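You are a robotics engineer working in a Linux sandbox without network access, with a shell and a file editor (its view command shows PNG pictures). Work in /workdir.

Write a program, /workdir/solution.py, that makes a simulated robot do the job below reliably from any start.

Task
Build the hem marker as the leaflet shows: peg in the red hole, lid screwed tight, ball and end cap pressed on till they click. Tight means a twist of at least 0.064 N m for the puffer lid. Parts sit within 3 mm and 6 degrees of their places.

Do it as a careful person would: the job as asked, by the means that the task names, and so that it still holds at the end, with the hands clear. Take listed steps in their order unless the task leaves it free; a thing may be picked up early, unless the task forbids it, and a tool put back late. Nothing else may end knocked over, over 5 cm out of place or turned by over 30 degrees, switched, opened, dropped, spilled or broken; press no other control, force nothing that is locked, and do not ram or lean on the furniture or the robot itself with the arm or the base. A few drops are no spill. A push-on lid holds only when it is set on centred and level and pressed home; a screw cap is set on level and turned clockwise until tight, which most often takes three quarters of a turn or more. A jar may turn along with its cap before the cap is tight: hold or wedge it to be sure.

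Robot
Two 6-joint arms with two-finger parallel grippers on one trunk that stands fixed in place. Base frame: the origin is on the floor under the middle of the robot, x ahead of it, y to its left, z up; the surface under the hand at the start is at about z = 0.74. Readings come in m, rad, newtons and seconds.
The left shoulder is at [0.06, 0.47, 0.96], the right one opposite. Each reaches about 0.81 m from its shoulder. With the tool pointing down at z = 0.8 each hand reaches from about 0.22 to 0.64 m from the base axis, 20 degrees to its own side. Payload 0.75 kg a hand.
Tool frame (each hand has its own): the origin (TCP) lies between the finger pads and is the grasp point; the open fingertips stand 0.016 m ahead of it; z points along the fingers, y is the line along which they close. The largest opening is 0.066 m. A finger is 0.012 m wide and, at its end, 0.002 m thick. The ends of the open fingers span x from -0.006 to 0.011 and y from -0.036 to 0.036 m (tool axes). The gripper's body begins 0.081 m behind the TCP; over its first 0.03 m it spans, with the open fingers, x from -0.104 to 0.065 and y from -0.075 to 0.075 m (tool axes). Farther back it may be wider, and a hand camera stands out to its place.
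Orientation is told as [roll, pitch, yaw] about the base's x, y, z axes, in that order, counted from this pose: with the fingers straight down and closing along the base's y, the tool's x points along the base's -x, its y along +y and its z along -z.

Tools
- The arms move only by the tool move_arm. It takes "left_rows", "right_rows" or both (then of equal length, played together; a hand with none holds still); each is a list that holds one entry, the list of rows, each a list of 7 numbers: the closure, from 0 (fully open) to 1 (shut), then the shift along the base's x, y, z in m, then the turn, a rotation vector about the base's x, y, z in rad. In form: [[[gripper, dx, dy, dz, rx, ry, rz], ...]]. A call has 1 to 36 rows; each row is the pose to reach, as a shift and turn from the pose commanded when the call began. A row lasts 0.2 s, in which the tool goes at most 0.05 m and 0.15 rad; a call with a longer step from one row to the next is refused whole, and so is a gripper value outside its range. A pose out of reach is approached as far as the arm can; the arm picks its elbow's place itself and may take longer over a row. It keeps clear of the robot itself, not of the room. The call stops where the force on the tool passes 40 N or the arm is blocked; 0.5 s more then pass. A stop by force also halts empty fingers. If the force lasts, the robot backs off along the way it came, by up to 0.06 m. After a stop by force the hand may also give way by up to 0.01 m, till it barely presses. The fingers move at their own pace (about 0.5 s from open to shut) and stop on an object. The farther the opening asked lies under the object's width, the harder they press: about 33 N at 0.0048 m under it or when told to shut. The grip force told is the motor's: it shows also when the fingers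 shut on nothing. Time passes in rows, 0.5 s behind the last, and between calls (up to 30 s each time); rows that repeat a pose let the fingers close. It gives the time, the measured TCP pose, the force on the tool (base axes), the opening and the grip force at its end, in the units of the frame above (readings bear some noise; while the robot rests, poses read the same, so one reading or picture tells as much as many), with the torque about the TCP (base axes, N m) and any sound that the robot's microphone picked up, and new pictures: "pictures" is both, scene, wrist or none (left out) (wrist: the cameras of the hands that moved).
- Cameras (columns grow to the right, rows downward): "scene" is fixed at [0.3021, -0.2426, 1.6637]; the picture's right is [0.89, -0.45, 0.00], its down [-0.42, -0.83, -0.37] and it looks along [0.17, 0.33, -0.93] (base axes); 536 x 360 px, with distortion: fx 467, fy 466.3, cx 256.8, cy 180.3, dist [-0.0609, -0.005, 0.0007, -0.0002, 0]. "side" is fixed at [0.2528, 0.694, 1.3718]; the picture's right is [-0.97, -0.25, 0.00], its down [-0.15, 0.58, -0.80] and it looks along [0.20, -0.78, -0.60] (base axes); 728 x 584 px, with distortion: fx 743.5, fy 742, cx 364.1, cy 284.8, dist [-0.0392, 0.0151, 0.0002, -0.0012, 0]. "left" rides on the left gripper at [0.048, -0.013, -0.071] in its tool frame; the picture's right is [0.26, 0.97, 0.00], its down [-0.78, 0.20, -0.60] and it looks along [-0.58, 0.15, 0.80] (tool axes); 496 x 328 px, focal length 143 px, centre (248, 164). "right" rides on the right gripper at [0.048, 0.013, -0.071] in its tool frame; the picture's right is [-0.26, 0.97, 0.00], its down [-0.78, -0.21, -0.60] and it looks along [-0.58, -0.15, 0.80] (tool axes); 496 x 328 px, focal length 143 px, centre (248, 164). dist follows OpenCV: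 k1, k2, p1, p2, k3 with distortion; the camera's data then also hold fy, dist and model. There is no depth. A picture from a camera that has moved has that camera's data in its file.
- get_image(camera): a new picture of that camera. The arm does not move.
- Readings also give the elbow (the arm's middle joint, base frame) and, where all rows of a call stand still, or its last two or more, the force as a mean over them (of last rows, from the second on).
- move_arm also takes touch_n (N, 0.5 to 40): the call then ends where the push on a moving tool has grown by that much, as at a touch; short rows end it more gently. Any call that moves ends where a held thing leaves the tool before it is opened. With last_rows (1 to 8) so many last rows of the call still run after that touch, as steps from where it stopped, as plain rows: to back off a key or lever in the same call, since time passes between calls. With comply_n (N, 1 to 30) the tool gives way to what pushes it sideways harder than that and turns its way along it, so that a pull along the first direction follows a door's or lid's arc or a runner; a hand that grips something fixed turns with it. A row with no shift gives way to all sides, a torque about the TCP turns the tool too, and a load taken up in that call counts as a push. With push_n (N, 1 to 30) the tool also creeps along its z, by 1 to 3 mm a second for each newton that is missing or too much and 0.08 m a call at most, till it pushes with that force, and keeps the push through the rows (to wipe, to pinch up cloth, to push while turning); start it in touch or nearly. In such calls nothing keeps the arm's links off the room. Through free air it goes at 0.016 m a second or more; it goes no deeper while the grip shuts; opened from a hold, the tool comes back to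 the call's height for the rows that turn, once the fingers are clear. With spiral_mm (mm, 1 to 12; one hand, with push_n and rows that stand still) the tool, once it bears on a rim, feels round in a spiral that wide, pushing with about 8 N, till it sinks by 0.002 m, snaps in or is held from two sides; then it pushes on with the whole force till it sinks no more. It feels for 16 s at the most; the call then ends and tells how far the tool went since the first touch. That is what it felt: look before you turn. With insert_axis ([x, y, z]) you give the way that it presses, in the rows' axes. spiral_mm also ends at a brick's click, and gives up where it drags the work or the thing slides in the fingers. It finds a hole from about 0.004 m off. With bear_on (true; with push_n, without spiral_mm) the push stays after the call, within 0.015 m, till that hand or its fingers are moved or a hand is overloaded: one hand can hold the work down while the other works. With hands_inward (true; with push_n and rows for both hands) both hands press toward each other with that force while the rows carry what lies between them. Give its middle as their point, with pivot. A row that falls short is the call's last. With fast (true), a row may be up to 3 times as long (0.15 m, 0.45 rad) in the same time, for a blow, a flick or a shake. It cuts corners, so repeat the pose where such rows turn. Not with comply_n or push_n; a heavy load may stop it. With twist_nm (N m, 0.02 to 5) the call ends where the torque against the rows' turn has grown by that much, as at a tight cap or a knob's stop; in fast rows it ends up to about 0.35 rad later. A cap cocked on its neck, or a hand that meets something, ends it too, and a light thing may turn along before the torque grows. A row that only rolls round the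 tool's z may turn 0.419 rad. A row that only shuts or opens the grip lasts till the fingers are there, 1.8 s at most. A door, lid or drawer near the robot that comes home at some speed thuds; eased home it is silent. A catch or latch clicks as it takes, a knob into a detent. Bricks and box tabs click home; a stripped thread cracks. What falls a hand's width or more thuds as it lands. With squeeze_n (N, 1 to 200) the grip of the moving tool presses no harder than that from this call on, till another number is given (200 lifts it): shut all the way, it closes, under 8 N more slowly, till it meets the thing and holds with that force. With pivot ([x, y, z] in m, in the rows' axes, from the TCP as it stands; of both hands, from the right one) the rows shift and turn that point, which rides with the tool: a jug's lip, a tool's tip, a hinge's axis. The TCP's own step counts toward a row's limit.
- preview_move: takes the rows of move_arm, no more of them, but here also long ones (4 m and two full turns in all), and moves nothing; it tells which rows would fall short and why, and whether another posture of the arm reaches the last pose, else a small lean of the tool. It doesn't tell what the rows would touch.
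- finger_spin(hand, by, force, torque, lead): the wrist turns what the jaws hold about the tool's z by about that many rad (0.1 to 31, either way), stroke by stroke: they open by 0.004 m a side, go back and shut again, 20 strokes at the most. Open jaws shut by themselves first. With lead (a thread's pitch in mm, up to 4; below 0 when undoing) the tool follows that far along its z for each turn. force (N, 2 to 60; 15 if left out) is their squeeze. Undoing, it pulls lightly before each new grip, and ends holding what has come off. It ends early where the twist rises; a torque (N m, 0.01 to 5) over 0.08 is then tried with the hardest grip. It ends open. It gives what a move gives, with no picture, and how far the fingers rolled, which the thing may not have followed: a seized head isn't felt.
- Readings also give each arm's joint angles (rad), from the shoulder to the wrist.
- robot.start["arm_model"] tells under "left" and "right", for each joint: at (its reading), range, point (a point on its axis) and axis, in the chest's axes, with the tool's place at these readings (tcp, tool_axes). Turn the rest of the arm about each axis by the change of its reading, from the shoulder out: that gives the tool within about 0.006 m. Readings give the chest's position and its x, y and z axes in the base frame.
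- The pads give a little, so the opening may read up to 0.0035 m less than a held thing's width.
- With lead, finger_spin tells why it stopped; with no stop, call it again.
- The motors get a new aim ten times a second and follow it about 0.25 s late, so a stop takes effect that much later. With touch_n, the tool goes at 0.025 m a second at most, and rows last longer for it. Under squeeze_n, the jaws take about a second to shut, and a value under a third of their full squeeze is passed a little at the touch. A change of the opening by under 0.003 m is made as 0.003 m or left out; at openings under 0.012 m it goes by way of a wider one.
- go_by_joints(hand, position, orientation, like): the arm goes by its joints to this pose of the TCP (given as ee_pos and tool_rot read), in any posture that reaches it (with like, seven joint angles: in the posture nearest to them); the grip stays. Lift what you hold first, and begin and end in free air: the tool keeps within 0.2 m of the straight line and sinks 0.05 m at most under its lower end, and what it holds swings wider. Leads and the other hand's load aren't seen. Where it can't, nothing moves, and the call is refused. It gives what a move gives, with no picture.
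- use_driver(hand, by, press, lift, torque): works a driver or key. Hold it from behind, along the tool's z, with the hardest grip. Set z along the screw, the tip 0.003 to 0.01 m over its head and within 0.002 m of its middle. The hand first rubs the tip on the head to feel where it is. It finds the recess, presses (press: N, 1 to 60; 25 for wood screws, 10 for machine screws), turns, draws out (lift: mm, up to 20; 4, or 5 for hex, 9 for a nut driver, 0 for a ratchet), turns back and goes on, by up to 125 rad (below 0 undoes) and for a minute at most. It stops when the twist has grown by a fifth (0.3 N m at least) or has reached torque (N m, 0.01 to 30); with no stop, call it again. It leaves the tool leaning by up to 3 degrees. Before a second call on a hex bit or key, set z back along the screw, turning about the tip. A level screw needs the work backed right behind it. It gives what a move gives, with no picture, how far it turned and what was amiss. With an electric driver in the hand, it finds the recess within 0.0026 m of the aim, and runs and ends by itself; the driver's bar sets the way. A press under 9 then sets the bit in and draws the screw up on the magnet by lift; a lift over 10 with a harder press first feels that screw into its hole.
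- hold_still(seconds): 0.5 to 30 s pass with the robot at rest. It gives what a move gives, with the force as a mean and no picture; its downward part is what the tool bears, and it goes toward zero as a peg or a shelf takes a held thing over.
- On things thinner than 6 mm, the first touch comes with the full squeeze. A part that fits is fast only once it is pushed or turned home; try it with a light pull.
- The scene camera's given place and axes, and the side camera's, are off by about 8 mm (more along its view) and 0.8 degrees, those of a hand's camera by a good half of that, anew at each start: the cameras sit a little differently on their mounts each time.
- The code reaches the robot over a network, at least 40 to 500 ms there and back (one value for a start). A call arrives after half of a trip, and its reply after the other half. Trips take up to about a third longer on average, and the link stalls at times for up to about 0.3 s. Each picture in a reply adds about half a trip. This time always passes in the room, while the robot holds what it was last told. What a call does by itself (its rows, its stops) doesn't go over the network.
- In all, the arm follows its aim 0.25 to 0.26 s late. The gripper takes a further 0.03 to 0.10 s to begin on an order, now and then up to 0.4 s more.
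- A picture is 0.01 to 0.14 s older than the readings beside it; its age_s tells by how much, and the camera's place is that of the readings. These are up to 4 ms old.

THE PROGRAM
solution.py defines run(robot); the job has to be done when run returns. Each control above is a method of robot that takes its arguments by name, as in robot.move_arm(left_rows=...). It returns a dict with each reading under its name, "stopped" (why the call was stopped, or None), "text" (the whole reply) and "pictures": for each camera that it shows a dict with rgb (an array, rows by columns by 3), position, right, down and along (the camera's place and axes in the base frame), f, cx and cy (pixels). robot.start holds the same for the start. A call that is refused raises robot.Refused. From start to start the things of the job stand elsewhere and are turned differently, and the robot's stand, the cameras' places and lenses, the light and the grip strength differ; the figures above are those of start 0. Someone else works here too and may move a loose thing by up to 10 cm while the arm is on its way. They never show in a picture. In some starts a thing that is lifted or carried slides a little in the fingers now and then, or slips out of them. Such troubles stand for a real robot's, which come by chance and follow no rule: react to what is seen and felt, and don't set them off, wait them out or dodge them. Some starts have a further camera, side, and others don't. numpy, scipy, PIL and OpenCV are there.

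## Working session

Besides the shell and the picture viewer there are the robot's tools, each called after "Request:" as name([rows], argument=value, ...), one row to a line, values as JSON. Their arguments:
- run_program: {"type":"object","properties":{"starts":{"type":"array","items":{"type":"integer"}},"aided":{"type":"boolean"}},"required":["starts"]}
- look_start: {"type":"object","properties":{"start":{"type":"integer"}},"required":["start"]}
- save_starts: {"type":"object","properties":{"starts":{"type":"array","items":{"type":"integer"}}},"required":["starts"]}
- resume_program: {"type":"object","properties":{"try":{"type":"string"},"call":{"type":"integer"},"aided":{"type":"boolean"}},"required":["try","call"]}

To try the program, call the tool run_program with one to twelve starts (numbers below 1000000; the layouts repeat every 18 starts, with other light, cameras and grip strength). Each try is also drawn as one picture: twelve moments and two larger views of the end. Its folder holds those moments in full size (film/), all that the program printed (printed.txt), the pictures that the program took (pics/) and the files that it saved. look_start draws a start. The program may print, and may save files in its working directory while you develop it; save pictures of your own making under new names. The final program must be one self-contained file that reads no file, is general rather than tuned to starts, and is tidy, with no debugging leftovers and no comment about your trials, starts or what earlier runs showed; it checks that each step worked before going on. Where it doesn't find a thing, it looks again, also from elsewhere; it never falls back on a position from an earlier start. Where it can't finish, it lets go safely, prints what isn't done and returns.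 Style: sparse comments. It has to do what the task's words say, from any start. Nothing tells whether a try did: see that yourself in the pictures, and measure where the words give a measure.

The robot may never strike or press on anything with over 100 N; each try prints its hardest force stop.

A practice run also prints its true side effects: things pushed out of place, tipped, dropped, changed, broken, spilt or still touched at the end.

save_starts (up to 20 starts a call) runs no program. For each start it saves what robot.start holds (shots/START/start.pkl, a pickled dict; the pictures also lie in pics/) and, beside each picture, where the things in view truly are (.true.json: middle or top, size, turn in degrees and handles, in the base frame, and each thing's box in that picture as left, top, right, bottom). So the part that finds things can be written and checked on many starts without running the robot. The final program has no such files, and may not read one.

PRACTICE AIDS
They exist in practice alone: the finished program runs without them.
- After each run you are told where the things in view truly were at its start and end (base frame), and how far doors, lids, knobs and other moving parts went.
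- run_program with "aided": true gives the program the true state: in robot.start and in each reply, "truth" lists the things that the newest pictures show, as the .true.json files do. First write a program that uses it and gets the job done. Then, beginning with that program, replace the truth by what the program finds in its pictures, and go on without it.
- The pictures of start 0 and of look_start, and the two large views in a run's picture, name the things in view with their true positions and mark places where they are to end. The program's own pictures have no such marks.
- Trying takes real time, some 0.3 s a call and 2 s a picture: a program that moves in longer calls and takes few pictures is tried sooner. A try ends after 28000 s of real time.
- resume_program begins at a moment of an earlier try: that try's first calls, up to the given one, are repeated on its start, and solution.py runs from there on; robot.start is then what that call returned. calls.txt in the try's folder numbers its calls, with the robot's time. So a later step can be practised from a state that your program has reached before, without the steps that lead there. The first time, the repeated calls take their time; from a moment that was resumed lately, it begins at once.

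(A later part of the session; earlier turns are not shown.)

```bash
cd /workdir; cat dev/rp.py dev/t6.py dev/t7.py dev/fake.py dev/pegs.py dev/lg.sh; ls runs | tail -40
```

```text
"""offline replay of a logged run with the present code"""
import sys,os,glob,pickle,types,time,numpy as np,cv2
sys.path.insert(0,'/workdir/dev')
from lib import read_log
from sheet import sheet
import truth as TR
os.makedirs('/tmp/rp%d'%os.getpid(),exist_ok=True); os.chdir('/tmp/rp%d'%os.getpid())
M=types.ModuleType('<run_path>'); sys.modules['<run_path>']=M
for f in sorted(glob.glob('/workdir/src/*.py'))+['/workdir/dev/x_rec.py','/workdir/dev/x_dev.py']: exec(compile(open(f).read(),f,'exec'),M.__dict__)
_k=M.make_kinds(); import copy; M.make_kinds=lambda:{n:copy.copy(k) for n,k in _k.items()}; M.MOST=99; M._LOG[0]=sys.stdout
globals().update({k:v for k,v in M.__dict__.items() if not k.startswith('__')})
class End(Exception): pass
class Tape:
    class Refused(Exception): pass
    def __init__(s,run,n=0):
        s.dir,s.log=read_log(run); s.truth={}; s.files={}; s.w=None
        todo={c:sorted(glob.glob(f'{s.dir}/pics/*_{c}.png'),key=lambda f:int(os.path.basename(f).split('_')[0])) for c in('scene','side','left','right')}
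        for k,m,kw,o in s.log:
            for c in o['pictures']: s.files[k,c]=todo[c].pop(0) if todo[c] else None
        s.k=0; s.start=s.next()
        while s.k<len(s.log) and s.log[s.k][0]<=n: s.next(False)
    def next(s,pics=True):
        if s.k>=len(s.log): raise End
        n,m,kw,o=s.log[s.k]; s.k+=1; s.n=n; s.clock=o.get('clock',s.__dict__.get('clock'))
        for t in o.get('truth') or []: s.truth[t['name']]=t
        s.last={**o,'pictures':{c:{**p,'rgb':cv2.imread(s.files[n,c])[...,::-1]} for c,p in o['pictures'].items() if pics}}
        if 'left_ee_pos' in o and m!='get_image': s.moved=s.last
        return s.last
    def peek(s):
        if s.k>=len(s.log): raise End
        return s.log[s.k]
    def move_arm(s,**kw): return s.moved if s.peek()[1]=='get_image' else s.next()
    go_by_joints=hold_still=move_arm
    def get_image(s,camera):
        while s.peek()[1]!='get_image' or s.peek()[2]['camera']!=camera:
            m=s.peek()[1]; r=s.next(False)
            if m!='get_image':
                for a in s.w.arms: a.note(r,False,True)
        return s.next()
def shop(run,n=0,cls=None):
    r=Tape(run,n); cls=cls or M.dev(M.Fitter)
    w=M.load_state(f'{r.dir}/state_{n}.pkl',cls,r) if n else cls(r)
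    r.w=w; return w
def crop(w,view,node,r=60,z=3,label='',point=None,g=0.7):
    u=view.project(node.centre() if point is None else point); im=TR.overlay(M.__dict__,view,w.outlines,(u[0]-r,u[1]-r,u[0]+r,u[1]+r),s=z,g=g)
    cv2.putText(im,label,(3,14),0,0.5,(255,255,0)); return im
import pickle
from t_survey import *
class R:
    def __init__(s,i): s.start=pickle.load(open(f'/workdir/shots/{i}/start.pkl','rb')); s.truth=shots_truth(i)
    def get_image(s,camera): return {'pictures':{camera:s.start['pictures'][camera]}}
def layout(i,cls=None):
    w=(cls or Planner)(R(i)); v=w.view('scene'); w.ground=Ground(v)
    for n,p in w.parts.items():
        t=w.robot.truth.get(NM[n])
        if t: p.T=truepose(G,n,t); p.known=True
        else: print('no',n)
    return w
if __name__=='__main__':
  ims=[]
  for i in range(18):
    w=layout(i); im=np.full((450*2,250*2,3),255,np.uint8); s=500
    im[cv2.resize(w.ground.top.T.astype(np.uint8),None,fx=2,fy=2)>0]=(190,220,190)
    for n,p in w.parts.items():
        if p.known:
            for pc in p.kind.shape:
                if isinstance(pc,Solid):
                    X=apply(p.world(),pc.points); uv=((X[:,:2]-Ground.CORNER)*s).round().astype(np.int32)
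                    cv2.fillConvexPoly(im,cv2.convexHull(uv),{'white':(255,255,255),'navy':(40,60,130),'wood':(200,170,90),'brass':(230,200,0),'red':(220,0,0),'steel':(150,150,150),'black':(0,0,0),'sky':(60,140,255),'orange':(255,110,0)}[pc.colour] if n!='leaflet' else (170,170,170))
    for y in (-.47,.47): cv2.circle(im,(30,int((y+.9)*s)),int(.58*s),(255,0,255))
    im=np.ascontiguousarray(im[255:645,120:350][::-1,::-1].transpose(1,0,2)); cv2.putText(im,str(i),(3,14),0,0.5,(0,0,0)); ims.append(im)
  sheet(ims,4,'/workdir/v/a.png')
from t6 import *
def dry(w,part,mate):
    out=part.name[:4]+':'
    for k in range(5):
        c,arm,T,g=w.choose_pick(mate)
        if not np.isfinite(c): return out+'INF'
        out+='%s%d'%(arm.side[0].upper(),round(np.arccos(-(T@g.T)[2,2])/DEG)); arm.held,arm.grasp=part,g; part.parent=arm.hand; part.T=inv(g.T)
        f=w.fit_costs(arm,mate,[arm.hold()])[0].min() if mate else np.inf
        pc,T=w.choose_place(arm,mate) if f>3 else (np.inf,None)
        arm.held=None
        if f<=pc and np.isfinite(f): return out+'(%.1f)'%c
        if T is None: return out+'STUCK'
        part.parent=None; part.T=T; out+='>'
    return out+'LOOP'
for i in map(int,sys.argv[1:] or range(18)):
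    w=layout(i); P=w.parts; t=time.process_time()
    if not P['leaflet'].known: P['leaflet'].known=True; P['leaflet'].T=frame((0.68,0,TABLE))
    f=lambda T:'%d,%d,%d'%(T[0,3]*1e3,T[1,3]*1e3,heading(T[:,0])/DEG); out=[f(P['foot'].world())]; site=None
    for k in range(7):
        site,drag=w.choose_drag(MATES,site)
        if not drag: break
        P['foot'].put(drag[2]); out.append(drag[0].side[0].upper()+'>'+f(drag[2]))
        if np.allclose(site,drag[2]): break
    out.append('[%.0f %.0fs]'%(w.score,time.process_time()-t))
    for m in MATES:
        part=P[m.name]; out.append(dry(w,part,m)); part.parent=P[m.host]; part.T=m.home
        if m.name=='lid': out.append('turn %.1f'%min(w.stroke_costs(a,part)[1].min() for a in w.arms))
    print(i,' '.join(out),'%.0fs'%(time.process_time()-t),flush=True)
"""smoke test: python3 dev/fake.py  (runs solution.py's run() against an ideal arm without pictures; resumes need RESUME state)"""
import sys,os,pickle,types,numpy as np
sys.path.insert(0,'/workdir/dev'); os.makedirs('/tmp/fake',exist_ok=True); os.chdir('/tmp/fake')
M=types.ModuleType('<run_path>'); sys.modules['<run_path>']=M; exec(compile(open('/workdir/solution.py').read(),'solution.py','exec'),M.__dict__); globals().update({k:v for k,v in M.__dict__.items() if not k.startswith('__')})
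from scipy.spatial.transform import Rotation
class Fake:
    class Refused(Exception): pass
    def __init__(s,i=13): s.start=pickle.load(open(f'/workdir/shots/{i}/start.pkl','rb')); s.w=None; s.clock=0; s.rng=np.random.default_rng(i); s.width={}; s.calls=0
    def bind(s,w):
        s.w=w; s.q={a.side:a.hand.q.copy() for a in w.arms}; s.cmd={a.side:a.kinematics.tool(a.aim) for a in w.arms}; s.aim={a.side:a.aim for a in w.arms}; s.width={a.side:a.width for a in w.arms}
    def reply(s,text=''):
        o={'clock':s.clock,'stopped':None,'text':text,'pictures':{}}; s.calls+=1
        for a in s.w.arms:
            K,d=a.kinematics,a.side; T=K.tool(s.q[d]); j=np.zeros(7); j[JOINTS]=(s.q[d]-K.zero)*K.sign
            o.update({d+'_ee_pos':T[:3,3],d+'_tool_rot':Rotation.from_matrix(T[:3,:3]@DOWN).as_euler('xyz'),d+'_joint angles':j,d+'_width':s.width[d],d+'_wrist_force':[0,0,0],d+'_wrist_torque':[0,0,0],d+'_grasp_force':0})
        return o
    def move_arm(s,left_rows=None,right_rows=None,**kw):
        text=''
        for a,rows in zip(s.w.arms,(left_rows,right_rows)):
            if rows:
                d=a.side; T0=last=s.cmd[d]; assert 1<=len(rows[0])<=36
                for r in np.array(rows[0]):
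                    T=frame(T0[:3,3]+r[1:4],turn(r[4:])@T0[:3,:3]); o=offset(last,T); assert norm(o[:3])<=0.05 and norm(o[3:])<=0.15,o; last=T
                    s.aim[d]=s.aim[d]+wrap(a.kinematics.solve(T)[0]-s.aim[d]); lo,hi=a.band(s.q[d]); s.q[d]=np.clip(s.q[d],s.aim[d]-hi,s.aim[d]-lo); s.clock+=0.2
                s.cmd[d]=T; s.width[d]=0.066*(1-r[0]) if r[0]<1 else s.expect-0.001
        o=s.reply('click' if s.rng.random()<0.2 else ''); o['stopped']='twist' if kw.get('twist_nm') and s.rng.random()<0.7 else None; return o
    def go_by_joints(s,hand,position,orientation,like):
        a=s.w.arms[hand=='right']; s.cmd[hand]=read_pose({'x_tool_rot':orientation,'x_ee_pos':position},'x'); s.aim[hand]=a.kinematics.zero+a.kinematics.sign*np.array(like)[JOINTS]
        assert norm(gap(s.cmd[hand],a.kinematics.tool(s.aim[hand])))<1e-6; return s.reply()
    def hold_still(s,seconds): return s.reply()
    def get_image(s,camera): return {'pictures':{camera:s.start['pictures'][camera]}}
def blind(fake):
    def look(s,*names): s.views=[]; s.outlines=[]; s.robot.n+=len(names)
    M.Workshop.look=look; M.Workshop.seen=lambda s,p:(0.9,100); M.hunt=lambda *a,**k:0.5
    grip=M.Workshop.grip
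    def g(s,arm,width,*a,**k):
        if width==0: fake.expect=arm.grasp.width
        return grip(s,arm,width,*a,**k)
    M.Workshop.grip=g
    take=M.Fitter.take
    def t(s,arm,part,T,grasp): arm.grasp=grasp; return take(s,arm,part,T,grasp)
    M.Fitter.take=t
if __name__=='__main__':
    f=Fake(); blind(f); ls=M.load_state
    def load(path,cls,r):
        w=ls(path,cls,r); f.bind(w); f.expect=next((a.width+0.001 for a in w.arms if a.held),0)
        r.truth={v:{'centre':[0,0,0],'yaw':0} for v in M.NM.values()}; return w
    M.load_state=load; M.run(f); print(open('dev.txt').read()[-int(sys.argv[1] if len(sys.argv)>1 else 1500):])
import sys; sys.path.insert(0,'/workdir/dev'); from lib import *
for run in sorted(glob.glob('/workdir/runs/'+sys.argv[1])):
    d,L=read_log(os.path.basename(run)); T={}; last=None; out=[]
    marks={int(l.split()[1]):l.split()[2] for l in open(d+'/dev.txt') if l.startswith('STATE')}; st=''
    for n,m,kw,o in L:
        if n in marks and marks[n]!=st: st=marks[n]; out.append(st.upper()[:3])
        now={t['name']:t for t in o.get('truth') or []}; T.update(now)
        if 'height peg' in now and st not in('','rule'):
            p,r=T['height peg'],T['marker rule']; a=np.radians(r['yaw']); dd=(np.array(p['centre'])-r['centre'])*1e3
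            y=-np.sin(a)*dd[0]+np.cos(a)*dd[1]; cur=(round(-y-2.7),p['tilt'])
            if np.hypot(*dd[:2])<14 and cur!=last: out.append('%d:%d/%d'%(n,*cur)); last=cur
    if last: print(os.path.basename(run),*out)
#!/bin/bash
# lg.sh RUN [grep -v pattern]
cat /workdir/runs/$1/dev.txt | sed -E 's/([0-9])\.( |\])/\1\2/g; s/  +/ /g; s/\[ /[/g; s/ \]/]/g; s/-0([] ])/0\1/g' | grep -v -E "${2:-^STATE}" | cut -c1-${3:-200}
008_start1
008_start4
009_start1
010_start1
011_start1
011_start4
012_start0
012_start1
012_start2
012_start3
012_start4
012_start5
012_start6
012_start7
012_start8
013_start13
013_start6
014_start13
014_start6
015_start1
015_start13
016_start13
017_start13
018_start13
019_start13
020_start13
021_start13
022_start13
023_start19
023_start20
023_start21
023_start22
023_start23
023_start24
023_start25
023_start26
023_start28
023_start29
023_start30
023_start31
```

```bash
cd /workdir; for r in 25 26; do echo == $r; dev/lg.sh 023_start$r '^STATE|look|anchor' 170 | head -150; done | cut -c1-150 | head -190
```

```text
== 25
27 PICK rule left z [0 -0.1 -1] at [313.7 60.4 759.8] t 56 cpu 16
35 held [-1.7 0.1 0.6 -0.1 -0.5 0.1] width 19.4
35 FIT rule left tool z [0 -1 0.1]
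38 rule seen side [1.2 -0.6] past -17.0 out 50.8 slant [0.3 0.3 0.2]
42 rule seen side [0.5 -0.9] past -15.9 out 49.7 slant [0.1 0.2 0]
45 rule seen side [0.3 -1.2] past -4.7 out 38.5 slant [0.1 0.1 0.3]
46 rule feed(33.3 r1.6 f1.0) F[-4 2 2] side [0.5 -0.7] past 4.1 out 29.7 slant [0.4 0 0]
48 rule seen side [-0.2 0.3] past 3.9 out 29.9 slant [-0.2 -0.5 -0.1]
49 rule feed(4.9 r0.6 f1.0) F[-2 2 3] side [0.3 -0.2] past 29.8 out 4.0 slant [0.1 0 0]
51 rule seen side [0.3 0.1] past 29.6 out 4.2 slant [-0.1 0 0.2]
52 rule feed(0.0 r0.6 f1.0) F[-5 2 6] side [-0.4 0.1] past 33.9 out -0.1 slant [-0.1 -0.1 0.1]
54 rule seen side [0.1 0.3] past 33.8 out 0.0 slant [-0.1 -0.2 0.2]
59 rule FREE q0.95 rul [499 69 845] y178 t0 | foo [479 70 760] y178 t0 side [-0.1 0] past 33.8 out 0.0 slant [0 0 -0.1]
64 PICK peg left z [0.2 -0.7 -0.7] at [506.6 283.2 740] t 151 cpu 22
72 held [-0.3 -0.2 0.7 -0.3 -2.2 0.2] width 14.6
72 PUT peg [463.4 241.4 740] up [0 0 1]
80 PICK peg left z [-0.2 -0.7 -0.7] at [465.9 240.5 740] t 189 cpu 26
88 held [0.2 0 0.7 0 -1.2 -0.2] width 14.6
88 PUT peg [379.9 105.1 747.7] up [1 0 0]
98 PICK peg left z [-0.1 0 -1] at [380.3 103.3 747.6] t 238 cpu 30
102 TROUBLE the peg is not where it was peg [362 93 748] y110 t90
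104 PICK peg left z [-0.1 0 -1] at [380.6 103.5 747.7] t 254 cpu 31
106 TROUBLE the peg is not where it was peg [324 190 748] y-145 t90
108 PICK peg left z [-0.1 0.1 -1] at [334.9 176.5 747.7] t 268 cpu 33
116 held [0.2 0 0.6 -0.1 -0.9 1.6] width 14.6
116 PUT peg [463.3 229.7 747.7] up [1 0 0]
124 PICK peg left z [0 0.1 -1] at [458.4 230.2 747.8] t 305 cpu 36
132 held [-1.2 0.1 0.4 0.3 -1.2 -0.6] width 14.6
132 FIT peg left tool z [1 -0.1 -0.3]
135 peg seen side [0.5 -0.7] past -20.0 out 44.2 slant [-0.7 0 -1.6]
138 peg seen side [1.1 0.9] past -20.5 out 44.7 slant [-0.4 0 -1.3]
141 peg seen side [0.2 1.5] past -5.4 out 29.6 slant [-0.1 0 0.2]
142 peg feed(23.7 r1.6 f1.0) F[-3 3 3] side [1.4 0.1] past 1.3 out 22.9 slant [0 0 -0.1]
143 peg feed(22.9 r2.6 f1.5) F[3 0 -4] side [1.6 -0.6] past 2.9 out 21.3 slant [-0.1 0 -0.1]
145 peg seen side [1 -0.5] past 3.8 out 20.4 slant [0.6 0 0.1]
146 peg feed(0.0 r0.6 f1.0) F[-2 5 2] side [0.3 -0.6] past 24.0 out 0.2 slant [0 0 0.2]
148 peg seen side [0.8 -0.5] past 23.5 out 0.7 slant [-0.2 0 -0.1]
153 peg FREE q0.40 peg [499 74 820] y163 t85 | rul [499 69 845] y178 t0 side [-0.2 -0.2] past 23.8 out 0.4 slant [-0.6 0 0.4]
158 PICK slider left z [0.5 0.5 -0.7] at [377.2 232.4 740] t 395 cpu 40
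167 held [0.3 0.1 0.1 0 0.1 -0.1] width 26.8
167 FIT slider left tool z [0 -0.8 -0.7]
170 slider seen side [0 -1.3] past -21.1 out 133.3 slant [-0.1 0.1 -0.1]
174 slider seen side [-1.5 -1.4] past -19.5 out 131.7 slant [-0.4 0.4 -0.7]
177 slider seen side [0.6 -0.7] past -5.4 out 117.6 slant [0.5 0.1 -0.3]
178 slider feed(111.7 r1.6 f1.0) F[-2 1 3] side [-1.2 0.6] past -0.2 out 112.4 slant [-0.3 -0.2 -0.1]
179 slider feed(111.7 r2.6 f1.5) F[-6 3 2] side [0.1 -0.7] past -0.1 out 112.3 slant [0.1 -0.1 0.2]
180 slider feed(111.7 r3.6 f2.0) F[-6 4 0] side [2 -1.7] past 8.0 out 104.2 slant [0.8 0.4 0]
182 slider seen side [0.2 0] past 7.9 out 104.3 slant [1.4 0.8 0.8]
183 slider feed(79.3 r0.6 f1.0) F[0 0 2] side [1 -0.9] past 34.9 out 77.3 slant [0.2 0.4 0.2]
185 slider seen side [0.9 -2] past 35.6 out 76.6 slant [-0.4 0.6 0.4]
186 slider feed(51.6 r0.6 f1.0) F[2 -1 2] side [0.3 -1.1] past 62.4 out 49.8 slant [0 0.1 0.1]
188 slider seen side [0.3 -0.2] past 62.1 out 50.1 slant [0.1 0 0.1]
189 slider feed(25.1 r0.6 f1.0) F[2 -1 3] side [0.5 -0.6] past 87.8 out 24.4 slant [0.1 -0.2 0.1]
191 slider seen side [0.4 -0.4] past 87.9 out 24.3 slant [0.2 0.1 -0.2]
192 slider feed(0.0 r0.6 f1.0) F[2 0 3] side [0.4 -0.5] past 112.6 out -0.4 slant [0 -0.2 0.3]
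194 slider seen side [0.3 -0.1] past 112.5 out -0.3 slant [-0.4 -0.3 0.1]
199 slider FREE q0.83 sli [467 70 844] y178 t2 | rul [498 69 845] y178 t1 side [-0.1 0] past 112.3 out -0.1 slant [0.1 -0.3 0.1]
203 PICK puffer right z [0 0.4 -0.9] at [480 -219 740.1] t 517 cpu 48
211 held [0.4 0 -1 0.2 -0.2 -0.4] width 29.0
211 PUT puffer [332 94 740] up [0 0 1]
219 PICK puffer left z [-0.1 -0.2 -1] at [332.8 96.2 740] t 557 cpu 51
227 held [0.8 0 1 0 -0.5 -0.3] width 28.9
227 FIT puffer left tool z [0.2 0 -1]
230 puffer seen side [0.4 1.3] past -20.2 out 36.3 slant [0.2 -0.1 -0.6]
234 puffer seen side [0.5 2.5] past -19.7 out 35.8 slant [0 0.7 -0.7]
237 puffer seen side [0.5 -0.2] past -5.4 out 21.5 slant [0.5 0.5 0.4]
238 puffer feed(15.6 r1.6 f1.0) F[2 -2 1] side [1.1 -2.2] past 5.2 out 10.9 slant [0.3 0.4 0.1]
240 puffer seen side [0.3 -0.5] past 4.9 out 11.2 slant [1.4 0.3 0]
241 puffer feed(0.0 r0.6 f1.0) F[3 -2 6] side [-0.4 -0.8] past 17.0 out -0.9 slant [0.1 0 0]
243 puffer seen side [0.2 -0.2] past 16.0 out 0.1 slant [0.4 1.5 0.9]
248 puffer FREE q0.84 puf [429 73 846] y179 t2 | sli [467 71 843] y178 t2 side [0.1 -0.1] past 16.1 out -0.0 slant [0.1 0.1 0.1]
254 PICK cartridge left z [0.4 -0.2 -0.9] at [396.6 -0.7 740.1] t 654 cpu 56
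263 held [-0.7 -0.1 -0.9 0.2 -0.3 0.4] width 13.0
263 FIT cartridge left tool z [0.1 -0.4 -0.9]
267 cartridge seen side [1.5 -1.6] past -11.1 out 46.5 slant [-0.8 1.1 -0.1]
270 cartridge seen side [0.9 -4.7] past -13.0 out 48.4 slant [-0.7 -1.1 0]
273 cartridge seen side [0.4 -3.7] past -6.4 out 41.8 slant [3.9 0.4 0.1]
274 cartridge feed(34.9 r1.6 f1.0) F[-4 2 0] side [1 -0.2] past 2.0 out 33.4 slant [0.1 0 0]
275 cartridge feed(33.4 r2.6 f1.5) F[1 -1 2] side [2.7 -3.1] past 9.4 out 26.0 slant [0.5 0.6 0]
277 cartridge seen side [1.7 -1.5] past 9.5 out 25.9 slant [-1 0.8 -0.1]
278 cartridge feed(7.0 r0.6 f1.0) F[1 -2 2] side [1.1 -2.6] past 32.3 out 3.1 slant [0.5 0.2 0]
280 cartridge seen side [1.6 1.5] past 27.6 out 7.8 slant [-3.3 0.9 -0.2]
285 cartridge FREE q0.69 car [439 74 854] y-102 t2 | puf [429 73 846] y178 t2 side [0 -0.1] past 35.6 out -0.2 slant [-0.3 -0.2 0]
288 PICK lid right z [0.7 -0.2 -0.7] at [619.3 -203.8 740] t 752 cpu 61
296 held [0.4 0 0.6 -0.1 1.7 -0.1] width 28.7
296 FIT lid right tool z [0.6 0.3 -0.7]
298 lid seen side [-2.1 0.4] past -20.3 out 28.9 slant [0.3 0.9 0]
302 lid seen side [-2.4 -1.8] past -20.0 out 28.6 slant [-0.4 2.3 0]
305 lid seen side [0.1 -0.4] past -5.3 out 13.9 slant [-0.3 -0.1 0]
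306 lid feed(8.1 r1.6 f1.0) F[-4 -7 1] side [-0.4 1] past 3.6 out 5.0 slant [0 0.3 0]
308 lid seen side [0 0] past 3.5 out 5.1 slant [-0.2 -0.4 0]
313 lid FREE q0.80 lid [438 72 879] y-180 t2 | puf [429 72 846] y178 t2 side [0 0] past 3.9 out 4.7 slant [0 0 0]
SCREW left [0.4 0.1 -0.9]
322 stroke 74/74 out 4.8 tq 70 w29.3 lid [438 72 878] y106 t2 | foo [479 70 760] y178 t0
328 stroke 74/74 out 4.3 tq 70 w29.4 lid [439 71 878] y31 t1 | foo [479 70 760] y178 t0
334 stroke 74/74 out 3.9 tq 70 w29.4 lid [439 71 878] y-44 t1 | foo [479 70 760] y178 t0
340 stroke 74/74 out 3.4 tq 40 w29.4 lid [439 71 877] y-119 t2 | foo [479 70 760] y178 t0
346 stroke 74/74 out 3.0 tq 110 w29.3 lid [439 69 876] y166 t1 | foo [479 70 760] y178 t0
352 stroke 74/74 out 2.5 tq 50 w29.0 lid [439 69 875] y91 t2 | foo [479 70 760] y178 t0
358 stroke 74/74 out 2.1 tq 70 w29.0 lid [438 69 874] y17 t3 | foo [479 70 760] y178 t0
364 stroke 74/74 out 1.7 tq 60 w28.9 lid [439 70 874] y-58 t1 | foo [479 70 760] y178 t0
370 stroke 74/74 out 1.3 tq 50 w28.7 lid [439 69 874] y-133 t2 | foo [479 70 760] y178 t0
376 stroke 74/74 out 0.9 tq 260 w29.3 lid [440 75 874] y175 t1 | foo [479 70 760] y178 t0
382 REPLY the torque grew by the amount asked []
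382 stroke 68/74 out 0.7 tq 10 w29.2 lid [439 75 874] y175 t2 | foo [479 70 760] y178 t0
389 stroke 73/74 out 0.7 tq 250 w29.3 lid [440 75 874] y174 t1 | foo [479 70 760] y178 t0
395 stroke 73/74 out 0.6 tq 290 w29.3 lid [440 75 874] y174 t1 | foo [479 70 760] y178 t0
401 stroke 73/74 out 0.6 tq 280 w29.3 lid [440 75 874] y174 t1 | foo [479 70 760] y178 t0
405 TROUBLE the lid does not get tight lid [439 71 874] y179 t2
SCREW left [0.2 0 -1]
412 stroke 59/59 out 0.5 tq 250 w29.0 lid [440 75 874] y174 t1 | foo [479 70 760] y178 t0
418 stroke 59/59 out 0.5 tq 280 w28.6 lid [440 76 875] y174 t1 | foo [479 70 760] y178 t0
424 REPLY the torque grew by the amount asked []
424 stroke 5/59 out 0.5 tq -50 w29.2 lid [440 74 874] y177 t1 | foo [479 70 760] y178 t0
431 stroke 59/59 out 0.6 tq 320 w28.6 lid [440 75 875] y174 t2 | foo [479 70 760] y178 t0
437 stroke 59/59 out 0.5 tq 250 w29.0 lid [440 75 875] y174 t1 | foo [479 70 760] y178 t0
443 REPLY the torque grew by the amount asked []
443 stroke 14/59 out 0.6 tq -40 w28.7 lid [440 74 874] y177 t1 | foo [479 70 760] y178 t0
450 stroke 59/59 out 0.5 tq 220 w29.0 lid [439 76 874] y174 t2 | foo [479 70 760] y178 t0
456 stroke 58/59 out 0.5 tq 330 w28.4 lid [440 75 875] y173 t2 | foo [479 70 760] y178 t0
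462 stroke 59/59 out 0.4 tq 250 w29.0 lid [440 76 874] y174 t1 | foo [479 70 760] y178 t0
468 REPLY the torque grew by the amount asked []
468 stroke 24/59 out 0.4 tq -10 w29.2 lid [440 75 874] y176 t1 | foo [479 70 760] y178 t0
475 stroke 59/59 out 0.4 tq 250 w28.9 lid [440 76 874] y174 t1 | foo [479 70 760] y178 t0
481 stroke 59/59 out 0.4 tq 210 w28.9 lid [440 76 874] y174 t1 | foo [479 70 760] y178 t0
487 stroke 58/59 out 0.4 tq 300 w28.4 lid [441 74 876] y174 t1 | foo [479 70 760] y178 t0
493 stroke 58/59 out 0.5 tq 310 w28.3 lid [440 74 875] y174 t2 | foo [479 70 760] y178 t0
499 stroke 59/59 out 0.4 tq 240 w28.9 lid [440 75 875] y174 t1 | foo [479 70 760] y178 t0
505 stroke 58/59 out 0.5 tq 300 w28.4 lid [440 75 875] y174 t1 | foo [479 70 760] y178 t0
511 stroke 58/59 out 0.5 tq 230 w28.9 lid [440 75 875] y174 t1 | foo [479 70 760] y178 t0
517 stroke 59/59 out 0.5 tq 250 w29.0 lid [440 75 875] y174 t1 | foo [479 70 760] y178 t0
521 TROUBLE the lid does not get tight lid [438 71 874] y-180 t2
SCREW left [0.2 0 -1]
528 stroke 59/59 out 0.5 tq 220 w29.2 lid [439 74 874] y174 t1 | foo [479 70 760] y178 t0
534 REPLY the torque grew by the amount asked []
534 stroke 58/59 out 0.6 tq 120 w29.0 lid [440 75 874] y174 t1 | foo [479 70 760] y178 t0
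541 stroke 59/59 out 0.6 tq 210 w29.0 lid [439 76 874] y174 t1 | foo [479 70 760] y178 t0
547 stroke 58/59 out 0.6 tq 280 w28.6 lid [440 75 875] y173 t2 | foo [479 70 760] y178 t0
553 stroke 59/59 out 0.5 tq 210 w29.2 lid [439 74 874] y174 t1 | foo [479 70 760] y178 t0
559 stroke 59/59 out 0.5 tq 230 w29.0 lid [440 75 874] y174 t1 | foo [479 70 760] y178 t0
565 stroke 58/59 out 0.5 tq 320 w28.4 lid [440 75 875] y173 t2 | foo [479 70 760] y178 t0
571 REPLY the torque grew by the amount asked []
571 stroke 4/59 out 0.5 tq -60 w29.2 lid [440 74 874] y177 t2 | foo [479 70 760] y178 t0
578 stroke 59/59 out 0.6 tq 220 w29.0 lid [440 75 874] y174 t1 | foo [479 70 760] y178 t0
584 stroke 58/59 out 0.5 tq 300 w28.4 lid [440 75 875] y173 t1 | foo [479 70 760] y178 t0
590 stroke 59/59 out 0.5 tq 250 w28.9 lid [439 76 874] y173 t1 | foo [479 70 760] y178 t0
596 stroke 58/59 out 0.5 tq 250 w28.9 lid [440 75 874] y174 t1 | foo [479 70 760] y178 t0
602 stroke 59/59 out 0.5 tq 230 w29.0 lid [439 76 874] y173 t2 | foo [479 70 760] y177 t0
608 stroke 58/59 out 0.5 tq 320 w28.4 lid [440 75 875] y173 t1 | foo [479 70 760] y177 t0
614 stroke 59/59 out 0.4 tq 300 w28.9 lid [440 76 874] y173 t1 | foo [479 70 760] y177 t0
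== 26
27 DRAG left 528,33,165 -> 525,63,-170
 got 517,56,-172
39 PICK rule left z [0 0.3 -1] at [395.3 219.7 759.8] t 86 cpu 13
47 held [-0.3 0 -0.3 -0.1 0.2 0.1] width 19.2
47 FIT rule left tool z [0.1 -0.9 -0.3]
49 rule seen side [2.5 -0.7] past -18.8 out 52.6 slant [0.6 0 -0.4]
53 rule seen side [2 -1.2] past -15.8 out 49.6 slant [0.4 0.1 -0.7]
56 rule seen side [0.3 -0.9] past -2.7 out 36.5 slant [0.2 0 -0.2]
57 rule feed(33.3 r1.6 f1.0) F[4 -2 1] side [0.6 -2] past 6.4 out 27.4 slant [0.1 0.3 0.4]
59 rule seen side [0 -0.5] past 6.5 out 27.3 slant [-0.8 -0.2 0.2]
60 rule feed(2.3 r0.6 f1.0) F[-5 4 2] side [0 -0.4] past 33.7 out 0.1 slant [0.3 0 0]
62 rule seen side [0.1 -0.2] past 34.1 out -0.3 slant [0.2 0.1 0.1]
67 rule FREE q0.96 rul [551 59 845] y-172 t0 | foo [531 56 760] y-172 t0 side [0 0] past 33.9 out -0.1 slant [0 0 0.2]
71 PICK peg left z [0.7 0.2 -0.7] at [451.3 130.9 740] t 165 cpu 18
79 held [-2.1 0.1 1.7 0.2 1.2 -0.4] width 14.8
79 PUT peg [449.8 332.5 740] up [0 0 1]
87 PICK peg left z [0.7 0.3 -0.7] at [451.7 332.8 740] t 202 cpu 22
95 held [0.6 0 1.3 0.3 -0.1 -0.1] width 14.8
95 PUT peg [425.1 327.4 747.7] up [1 0 0]
105 PICK peg left z [-0.1 0 -1] at [425.3 326.8 747.9] t 250 cpu 24
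113 held [0.2 -0.1 0.3 -0.2 1.4 0.1] width 14.4
113 FIT peg left tool z [1 0 -0.3]
117 peg seen side [0.6 0.5] past -18.2 out 42.4 slant [0.6 0.1 0.5]
120 peg seen side [0.2 0.7] past -17.5 out 41.7 slant [0.8 0.1 1]
123 peg seen side [-1.1 0.4] past -6.5 out 30.7 slant [0 0 1.3]
124 peg feed(23.7 r1.6 f1.0) F[0 0 -3] side [-0.3 -1] past 1.4 out 22.8 slant [-0.1 0 -0.2]
125 peg feed(22.8 r2.6 f1.5) F[0 0 -4] side [-0.4 -2.3] past 4.3 out 19.9 slant [0 0 -0.4]
127 peg seen side [-1.2 -1.5] past 3.5 out 20.7 slant [-0.1 0 1.5]
128 peg feed(0.0 r0.6 f1.0) F[-4 6 3] side [-0.4 0.1] past 23.5 out 0.7 slant [-0.1 0 0.1]
130 peg seen side [-0.1 -0.4] past 23.5 out 0.7 slant [-0.5 0 -2]
135 peg FREE q0.63 peg [551 63 820] y1 t85 | rul [551 59 845] y-172 t0 side [0.1 0] past 23.9 out 0.3 slant [-0.1 0 -0.1]
140 PICK slider left z [-0.1 -0.9 -0.5] at [474.7 198 739.9] t 342 cpu 29
148 held [-0.9 0.1 0.3 0 1.4 -0.6] width 18.8
148 FIT slider left tool z [0.8 0.1 -0.5]
151 slider seen side [0.8 -0.2] past -21.5 out 133.7 slant [-0.3 0.6 0]
154 slider seen side [0.3 -0.3] past -18.6 out 130.8 slant [-0.4 1.3 -0.1]
157 slider seen side [1.6 1.1] past -5.5 out 117.7 slant [0 0 0]
158 slider feed(111.7 r1.6 f1.0) F[1 -1 1] side [0.8 1.2] past 4.4 out 107.8 slant [-0.3 0.3 -0.1]
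```

View /workdir/start0/pics/000_side.png

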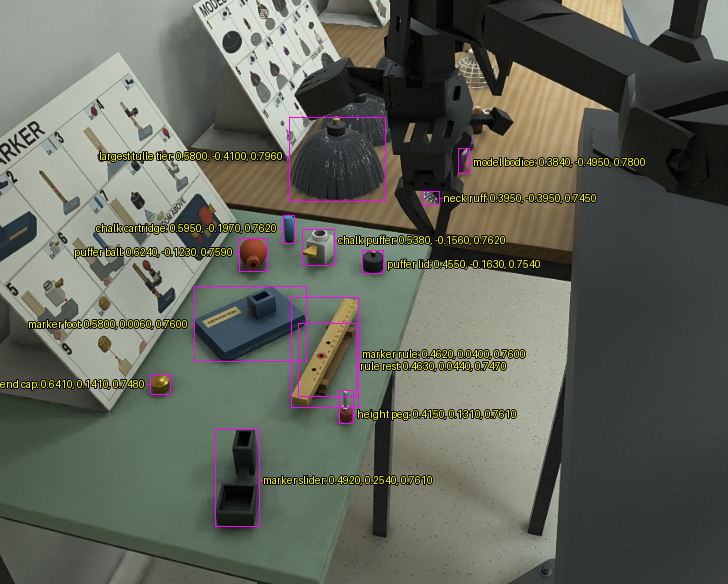

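```bash
cd /workdir; python3 dev/pegs.py '02[0-3]*' | cut -c1-700; for r in 19 20 21 22 23 24 25 26 28 29 30 31; do echo == $r $(grep -E 'TROUBLE|END|Error' runs/023_start$r/dev.txt | sed -E 's/ (foo|rul|peg|sli|puf|lid|car|bal|cap) \[.*//' | cut -c1-90 | tr '\n' ';'); done
```

```text
020_start13 ON 316:2/86 0 324:3/86 325:3/85 1 2 3 345:3/86 346:3/85 4 352:4/86 353:3/85 5 360:4/85 6 367:3/85 7 373:4/86 8 9 388:5/90 389:4/90 10 394:5/90 11 407:4/90 408:5/90 12 415:5/91 417:5/90 420:4/90 13 425:4/91 426:5/91 427:5/90 430:4/90 14 434:5/90 435:5/91 437:5/90 440:4/90 TIG
021_start13 SCR 395:4/90 402:4/89 403:4/90 414:5/91 415:5/90 BAL
022_start13 LID 395:4/90 402:4/89 403:4/90 407:4/89 408:4/90 414:4/91 416:5/90 BAL 440:4/90 446:5/90 457:5/91 464:4/90 467:5/90 468:4/90 481:5/90 482:4/90 484:4/91 486:5/91 489:4/91 490:5/91 494:5/90 495:5/91 500:4/91 508:5/90 509:4/90 511:4/91 512:5/91 517:5/90 520:4/90 521:5/90 522:5/91 END
023_start19 RUL PEG 176:1/90 179:2/90 180:1/85 SLI 205:0/85 208:1/85 211:2/85 212:2/84 217:1/84 221:2/86 PUF 245:1/85 248:2/85 252:1/85 CAR 277:2/85 283:3/85 284:2/86 LID 309:2/85 312:2/86 313:2/85 330:4/85 331:4/84 337:3/84 338:4/85 342:3/85 343:3/84 344:4/84 348:3/84 349:4/84 355:5/84 361:5/85 362:5/86 367:6/90 368:5/90 372:6/90 373:5/90 391:6/90 395:5/90 402:4/90 403:5/90 410:6/90 415:5/90 416:6/90 421:5/90 422:6/90 426:5/90 434:6/90 438:5/90 440:6/90 445:5/90 453:6/90 458:5/90 459:6/90 468:5/90 475:6/90 482:5/90 483:6/90 488:5/90 489:6/90 494:5/90 495:6/90 500:5/90 501:6/90 505:5/90 506:6/90 512:5/90 513:6/90 517:5/90 518:6/90 524:5/90 525:6/90 546:5/90 548:6/90 553:5/90 554:6/90 564:5/9
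023_start21 RUL PEG 154:1/89 158:1/86 SLI 187:1/85 193:1/86 196:1/87 199:2/88 201:2/87 208:2/88 217:2/87 218:2/85 223:2/86 230:2/85 238:3/86 239:2/86 248:2/85
023_start25 RUL PEG 146:2/90 150:2/85 SLI 178:2/86 179:1/86 180:1/85 183:1/84 186:2/85 188:2/84 189:1/84 194:2/84 195:1/84 196:2/86 PUF 238:2/84 CAR 275:2/85 278:2/84 LID 306:2/85 327:3/86 328:3/85 335:4/85 339:3/85 340:4/85 345:3/85 346:4/90 358:5/91 364:4/90 369:5/91 375:4/90 376:5/90 381:4/90 383:5/90 388:4/90 389:5/90 394:5/91 395:5/90 444:6/90 449:5/90 458:6/90 461:5/90 462:6/90 474:5/90 475:6/90 476:5/90 477:6/90 486:5/90 488:6/90 493:5/90 494:6/90 499:5/90 500:6/90 505:5/90 506:6/90 511:5/90 512:6/90 527:6/91 528:6/90 533:7/90 534:6/90 540:7/91 541:6/90 546:7/90 547:6/90 548:7/90 553:6/90 554:7/90 564:7/91 565:7/90 589:8/90 590:7/90 601:8/90 602:7/90 603:8/90 604:7/90 608:8/90 614:7/9
023_start26 RUL PEG 128:2/90 131:1/90 132:1/85 SLI 158:1/86 161:1/85 165:0/85 167:1/85 170:1/84 174:1/85 PUF 218:1/86 220:2/86 CAR 250:3/86 251:2/86 LID 275:3/85 278:3/86 290:3/85 296:3/86 308:3/87 309:4/86 314:4/87 315:4/86 320:4/87 331:5/87 332:4/91 337:5/90 338:5/91 339:5/90 343:4/91 345:4/90 350:5/91 351:4/90 392:4/91 393:5/90 394:4/90 400:5/90 404:5/91 405:4/90 410:5/90 411:4/90 423:5/91 424:4/90 429:5/90 430:4/90 431:5/90 435:4/90 437:5/90 441:5/91 442:4/90 454:5/90 455:4/90 460:5/91 461:5/90 468:6/90 472:5/90 BAL 510:5/89 CAP 546:5/90 548:4/90 549:5/90 553:4/90 555:5/90 556:4/90 557:5/90
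023_start28 RUL PEG 126:1/89 128:1/90 132:1/91 135:1/85 SLI
== 19 383 TROUBLE the lid does not get tight;462 TROUBLE the lid does not get tight;540 TROUBLE the lid does not get tight;618 TROUBLE the lid does not get tight; if s.bad.count(mate.name)>=MOST: raise RuntimeError('too many troubles: '+str(t));RuntimeError: too many troubles: the lid does not get tight;END calls 618 cpu 76 ['lid', 'ball', 'cap'];
== 20 48 TROUBLE the foot is not where it was;END calls 51 cpu 17 ['rule', 'peg', 'slider', 'puffer', 'cartridge', 'lid', 'ball', 'cap'];
== 21 221 TROUBLE the slider is not home;231 TROUBLE the grip on the slider missed;240 TROUBLE the grip on the slider missed;249 TROUBLE the grip on the slider missed; if s.bad.count(mate.name)>=MOST: raise RuntimeError('too many troubles: '+str(t));RuntimeError: too many troubles: the grip on the slider missed;END calls 249 cpu 57 ['slider', 'puffer', 'cartridge', 'lid', 'ball', 'cap'];
== 22 38 TROUBLE the foot is not where it was;39 TROUBLE no way on with the rule;48 TROUBLE no way to take the rule;87 TROUBLE no way to take the rule; if s.bad.count(mate.name)>=MOST: raise RuntimeError('too many troubles: '+str(t));RuntimeError: too many troubles: no way to take the rule;END calls 87 cpu 37 ['rule', 'peg', 'slider', 'puffer', 'cartridge', 'lid', 'ball', 'cap'];
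== 23 78 TROUBLE the rule is not home;96 TROUBLE the rule is not home;112 TROUBLE the rule is not home;195 TROUBLE the peg does not go in;236 TROUBLE the peg does not go in;292 TROUBLE the peg does not go in;332 TROUBLE the peg does not go in; if s.bad.count(mate.name)>=MOST: raise RuntimeError('too many troubles: '+str(t));RuntimeError: too many troubles: the peg does not go in;END calls 332 cpu 59 ['peg', 'slider', 'puffer', 'cartridge', 'lid', 'ball', 'cap'];
== 24 59 TROUBLE the rule slipped out of the fingers;62 TROUBLE no way to take the rule;63 TROUBLE no way to take the rule;67 TROUBLE the rule is not where it was; if s.bad.count(mate.name)>=MOST: raise RuntimeError('too many troubles: '+str(t));RuntimeError: too many troubles: the rule is not where it was;END calls 67 cpu 34 ['rule', 'peg', 'slider', 'puffer', 'cartridge', 'lid', 'ball', 'cap'];
== 25 102 TROUBLE the peg is not where it was;106 TROUBLE the peg is not where it was;405 TROUBLE the lid does not get tight;521 TROUBLE the lid does not get tight;637 TROUBLE the lid does not get tight;END calls 787 cpu 102 [];
== 26 373 TROUBLE the lid does not get tight;END calls 562 cpu 74 [];
== 28 158 TROUBLE the slider is not where it was;160 TROUBLE no way to take the slider;161 TROUBLE no way to take the slider;162 TROUBLE no way to take the slider; if s.bad.count(mate.name)>=MOST: raise RuntimeError('too many troubles: '+str(t));RuntimeError: too many troubles: no way to take the slider;END calls 162 cpu 50 ['slider', 'puffer', 'cartridge', 'lid', 'ball', 'cap'];
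== 29 END calls 54 cpu 18 ['rule', 'peg', 'slider', 'puffer', 'cartridge', 'lid', 'ball', 'cap'];
== 30 END calls 57 cpu 14 ['rule', 'peg', 'slider', 'puffer', 'cartridge', 'lid', 'ball', 'cap'];
== 31 41 TROUBLE the foot is not where it was;45 TROUBLE no way on with the rule;55 TROUBLE no way to take the rule;56 TROUBLE no way to take the rule; if s.bad.count(mate.name)>=MOST: raise RuntimeError('too many troubles: '+str(t));RuntimeError: too many troubles: no way to take the rule;END calls 56 cpu 31 ['rule', 'peg', 'slider', 'puffer', 'cartridge', 'lid', 'ball', 'cap'];
```

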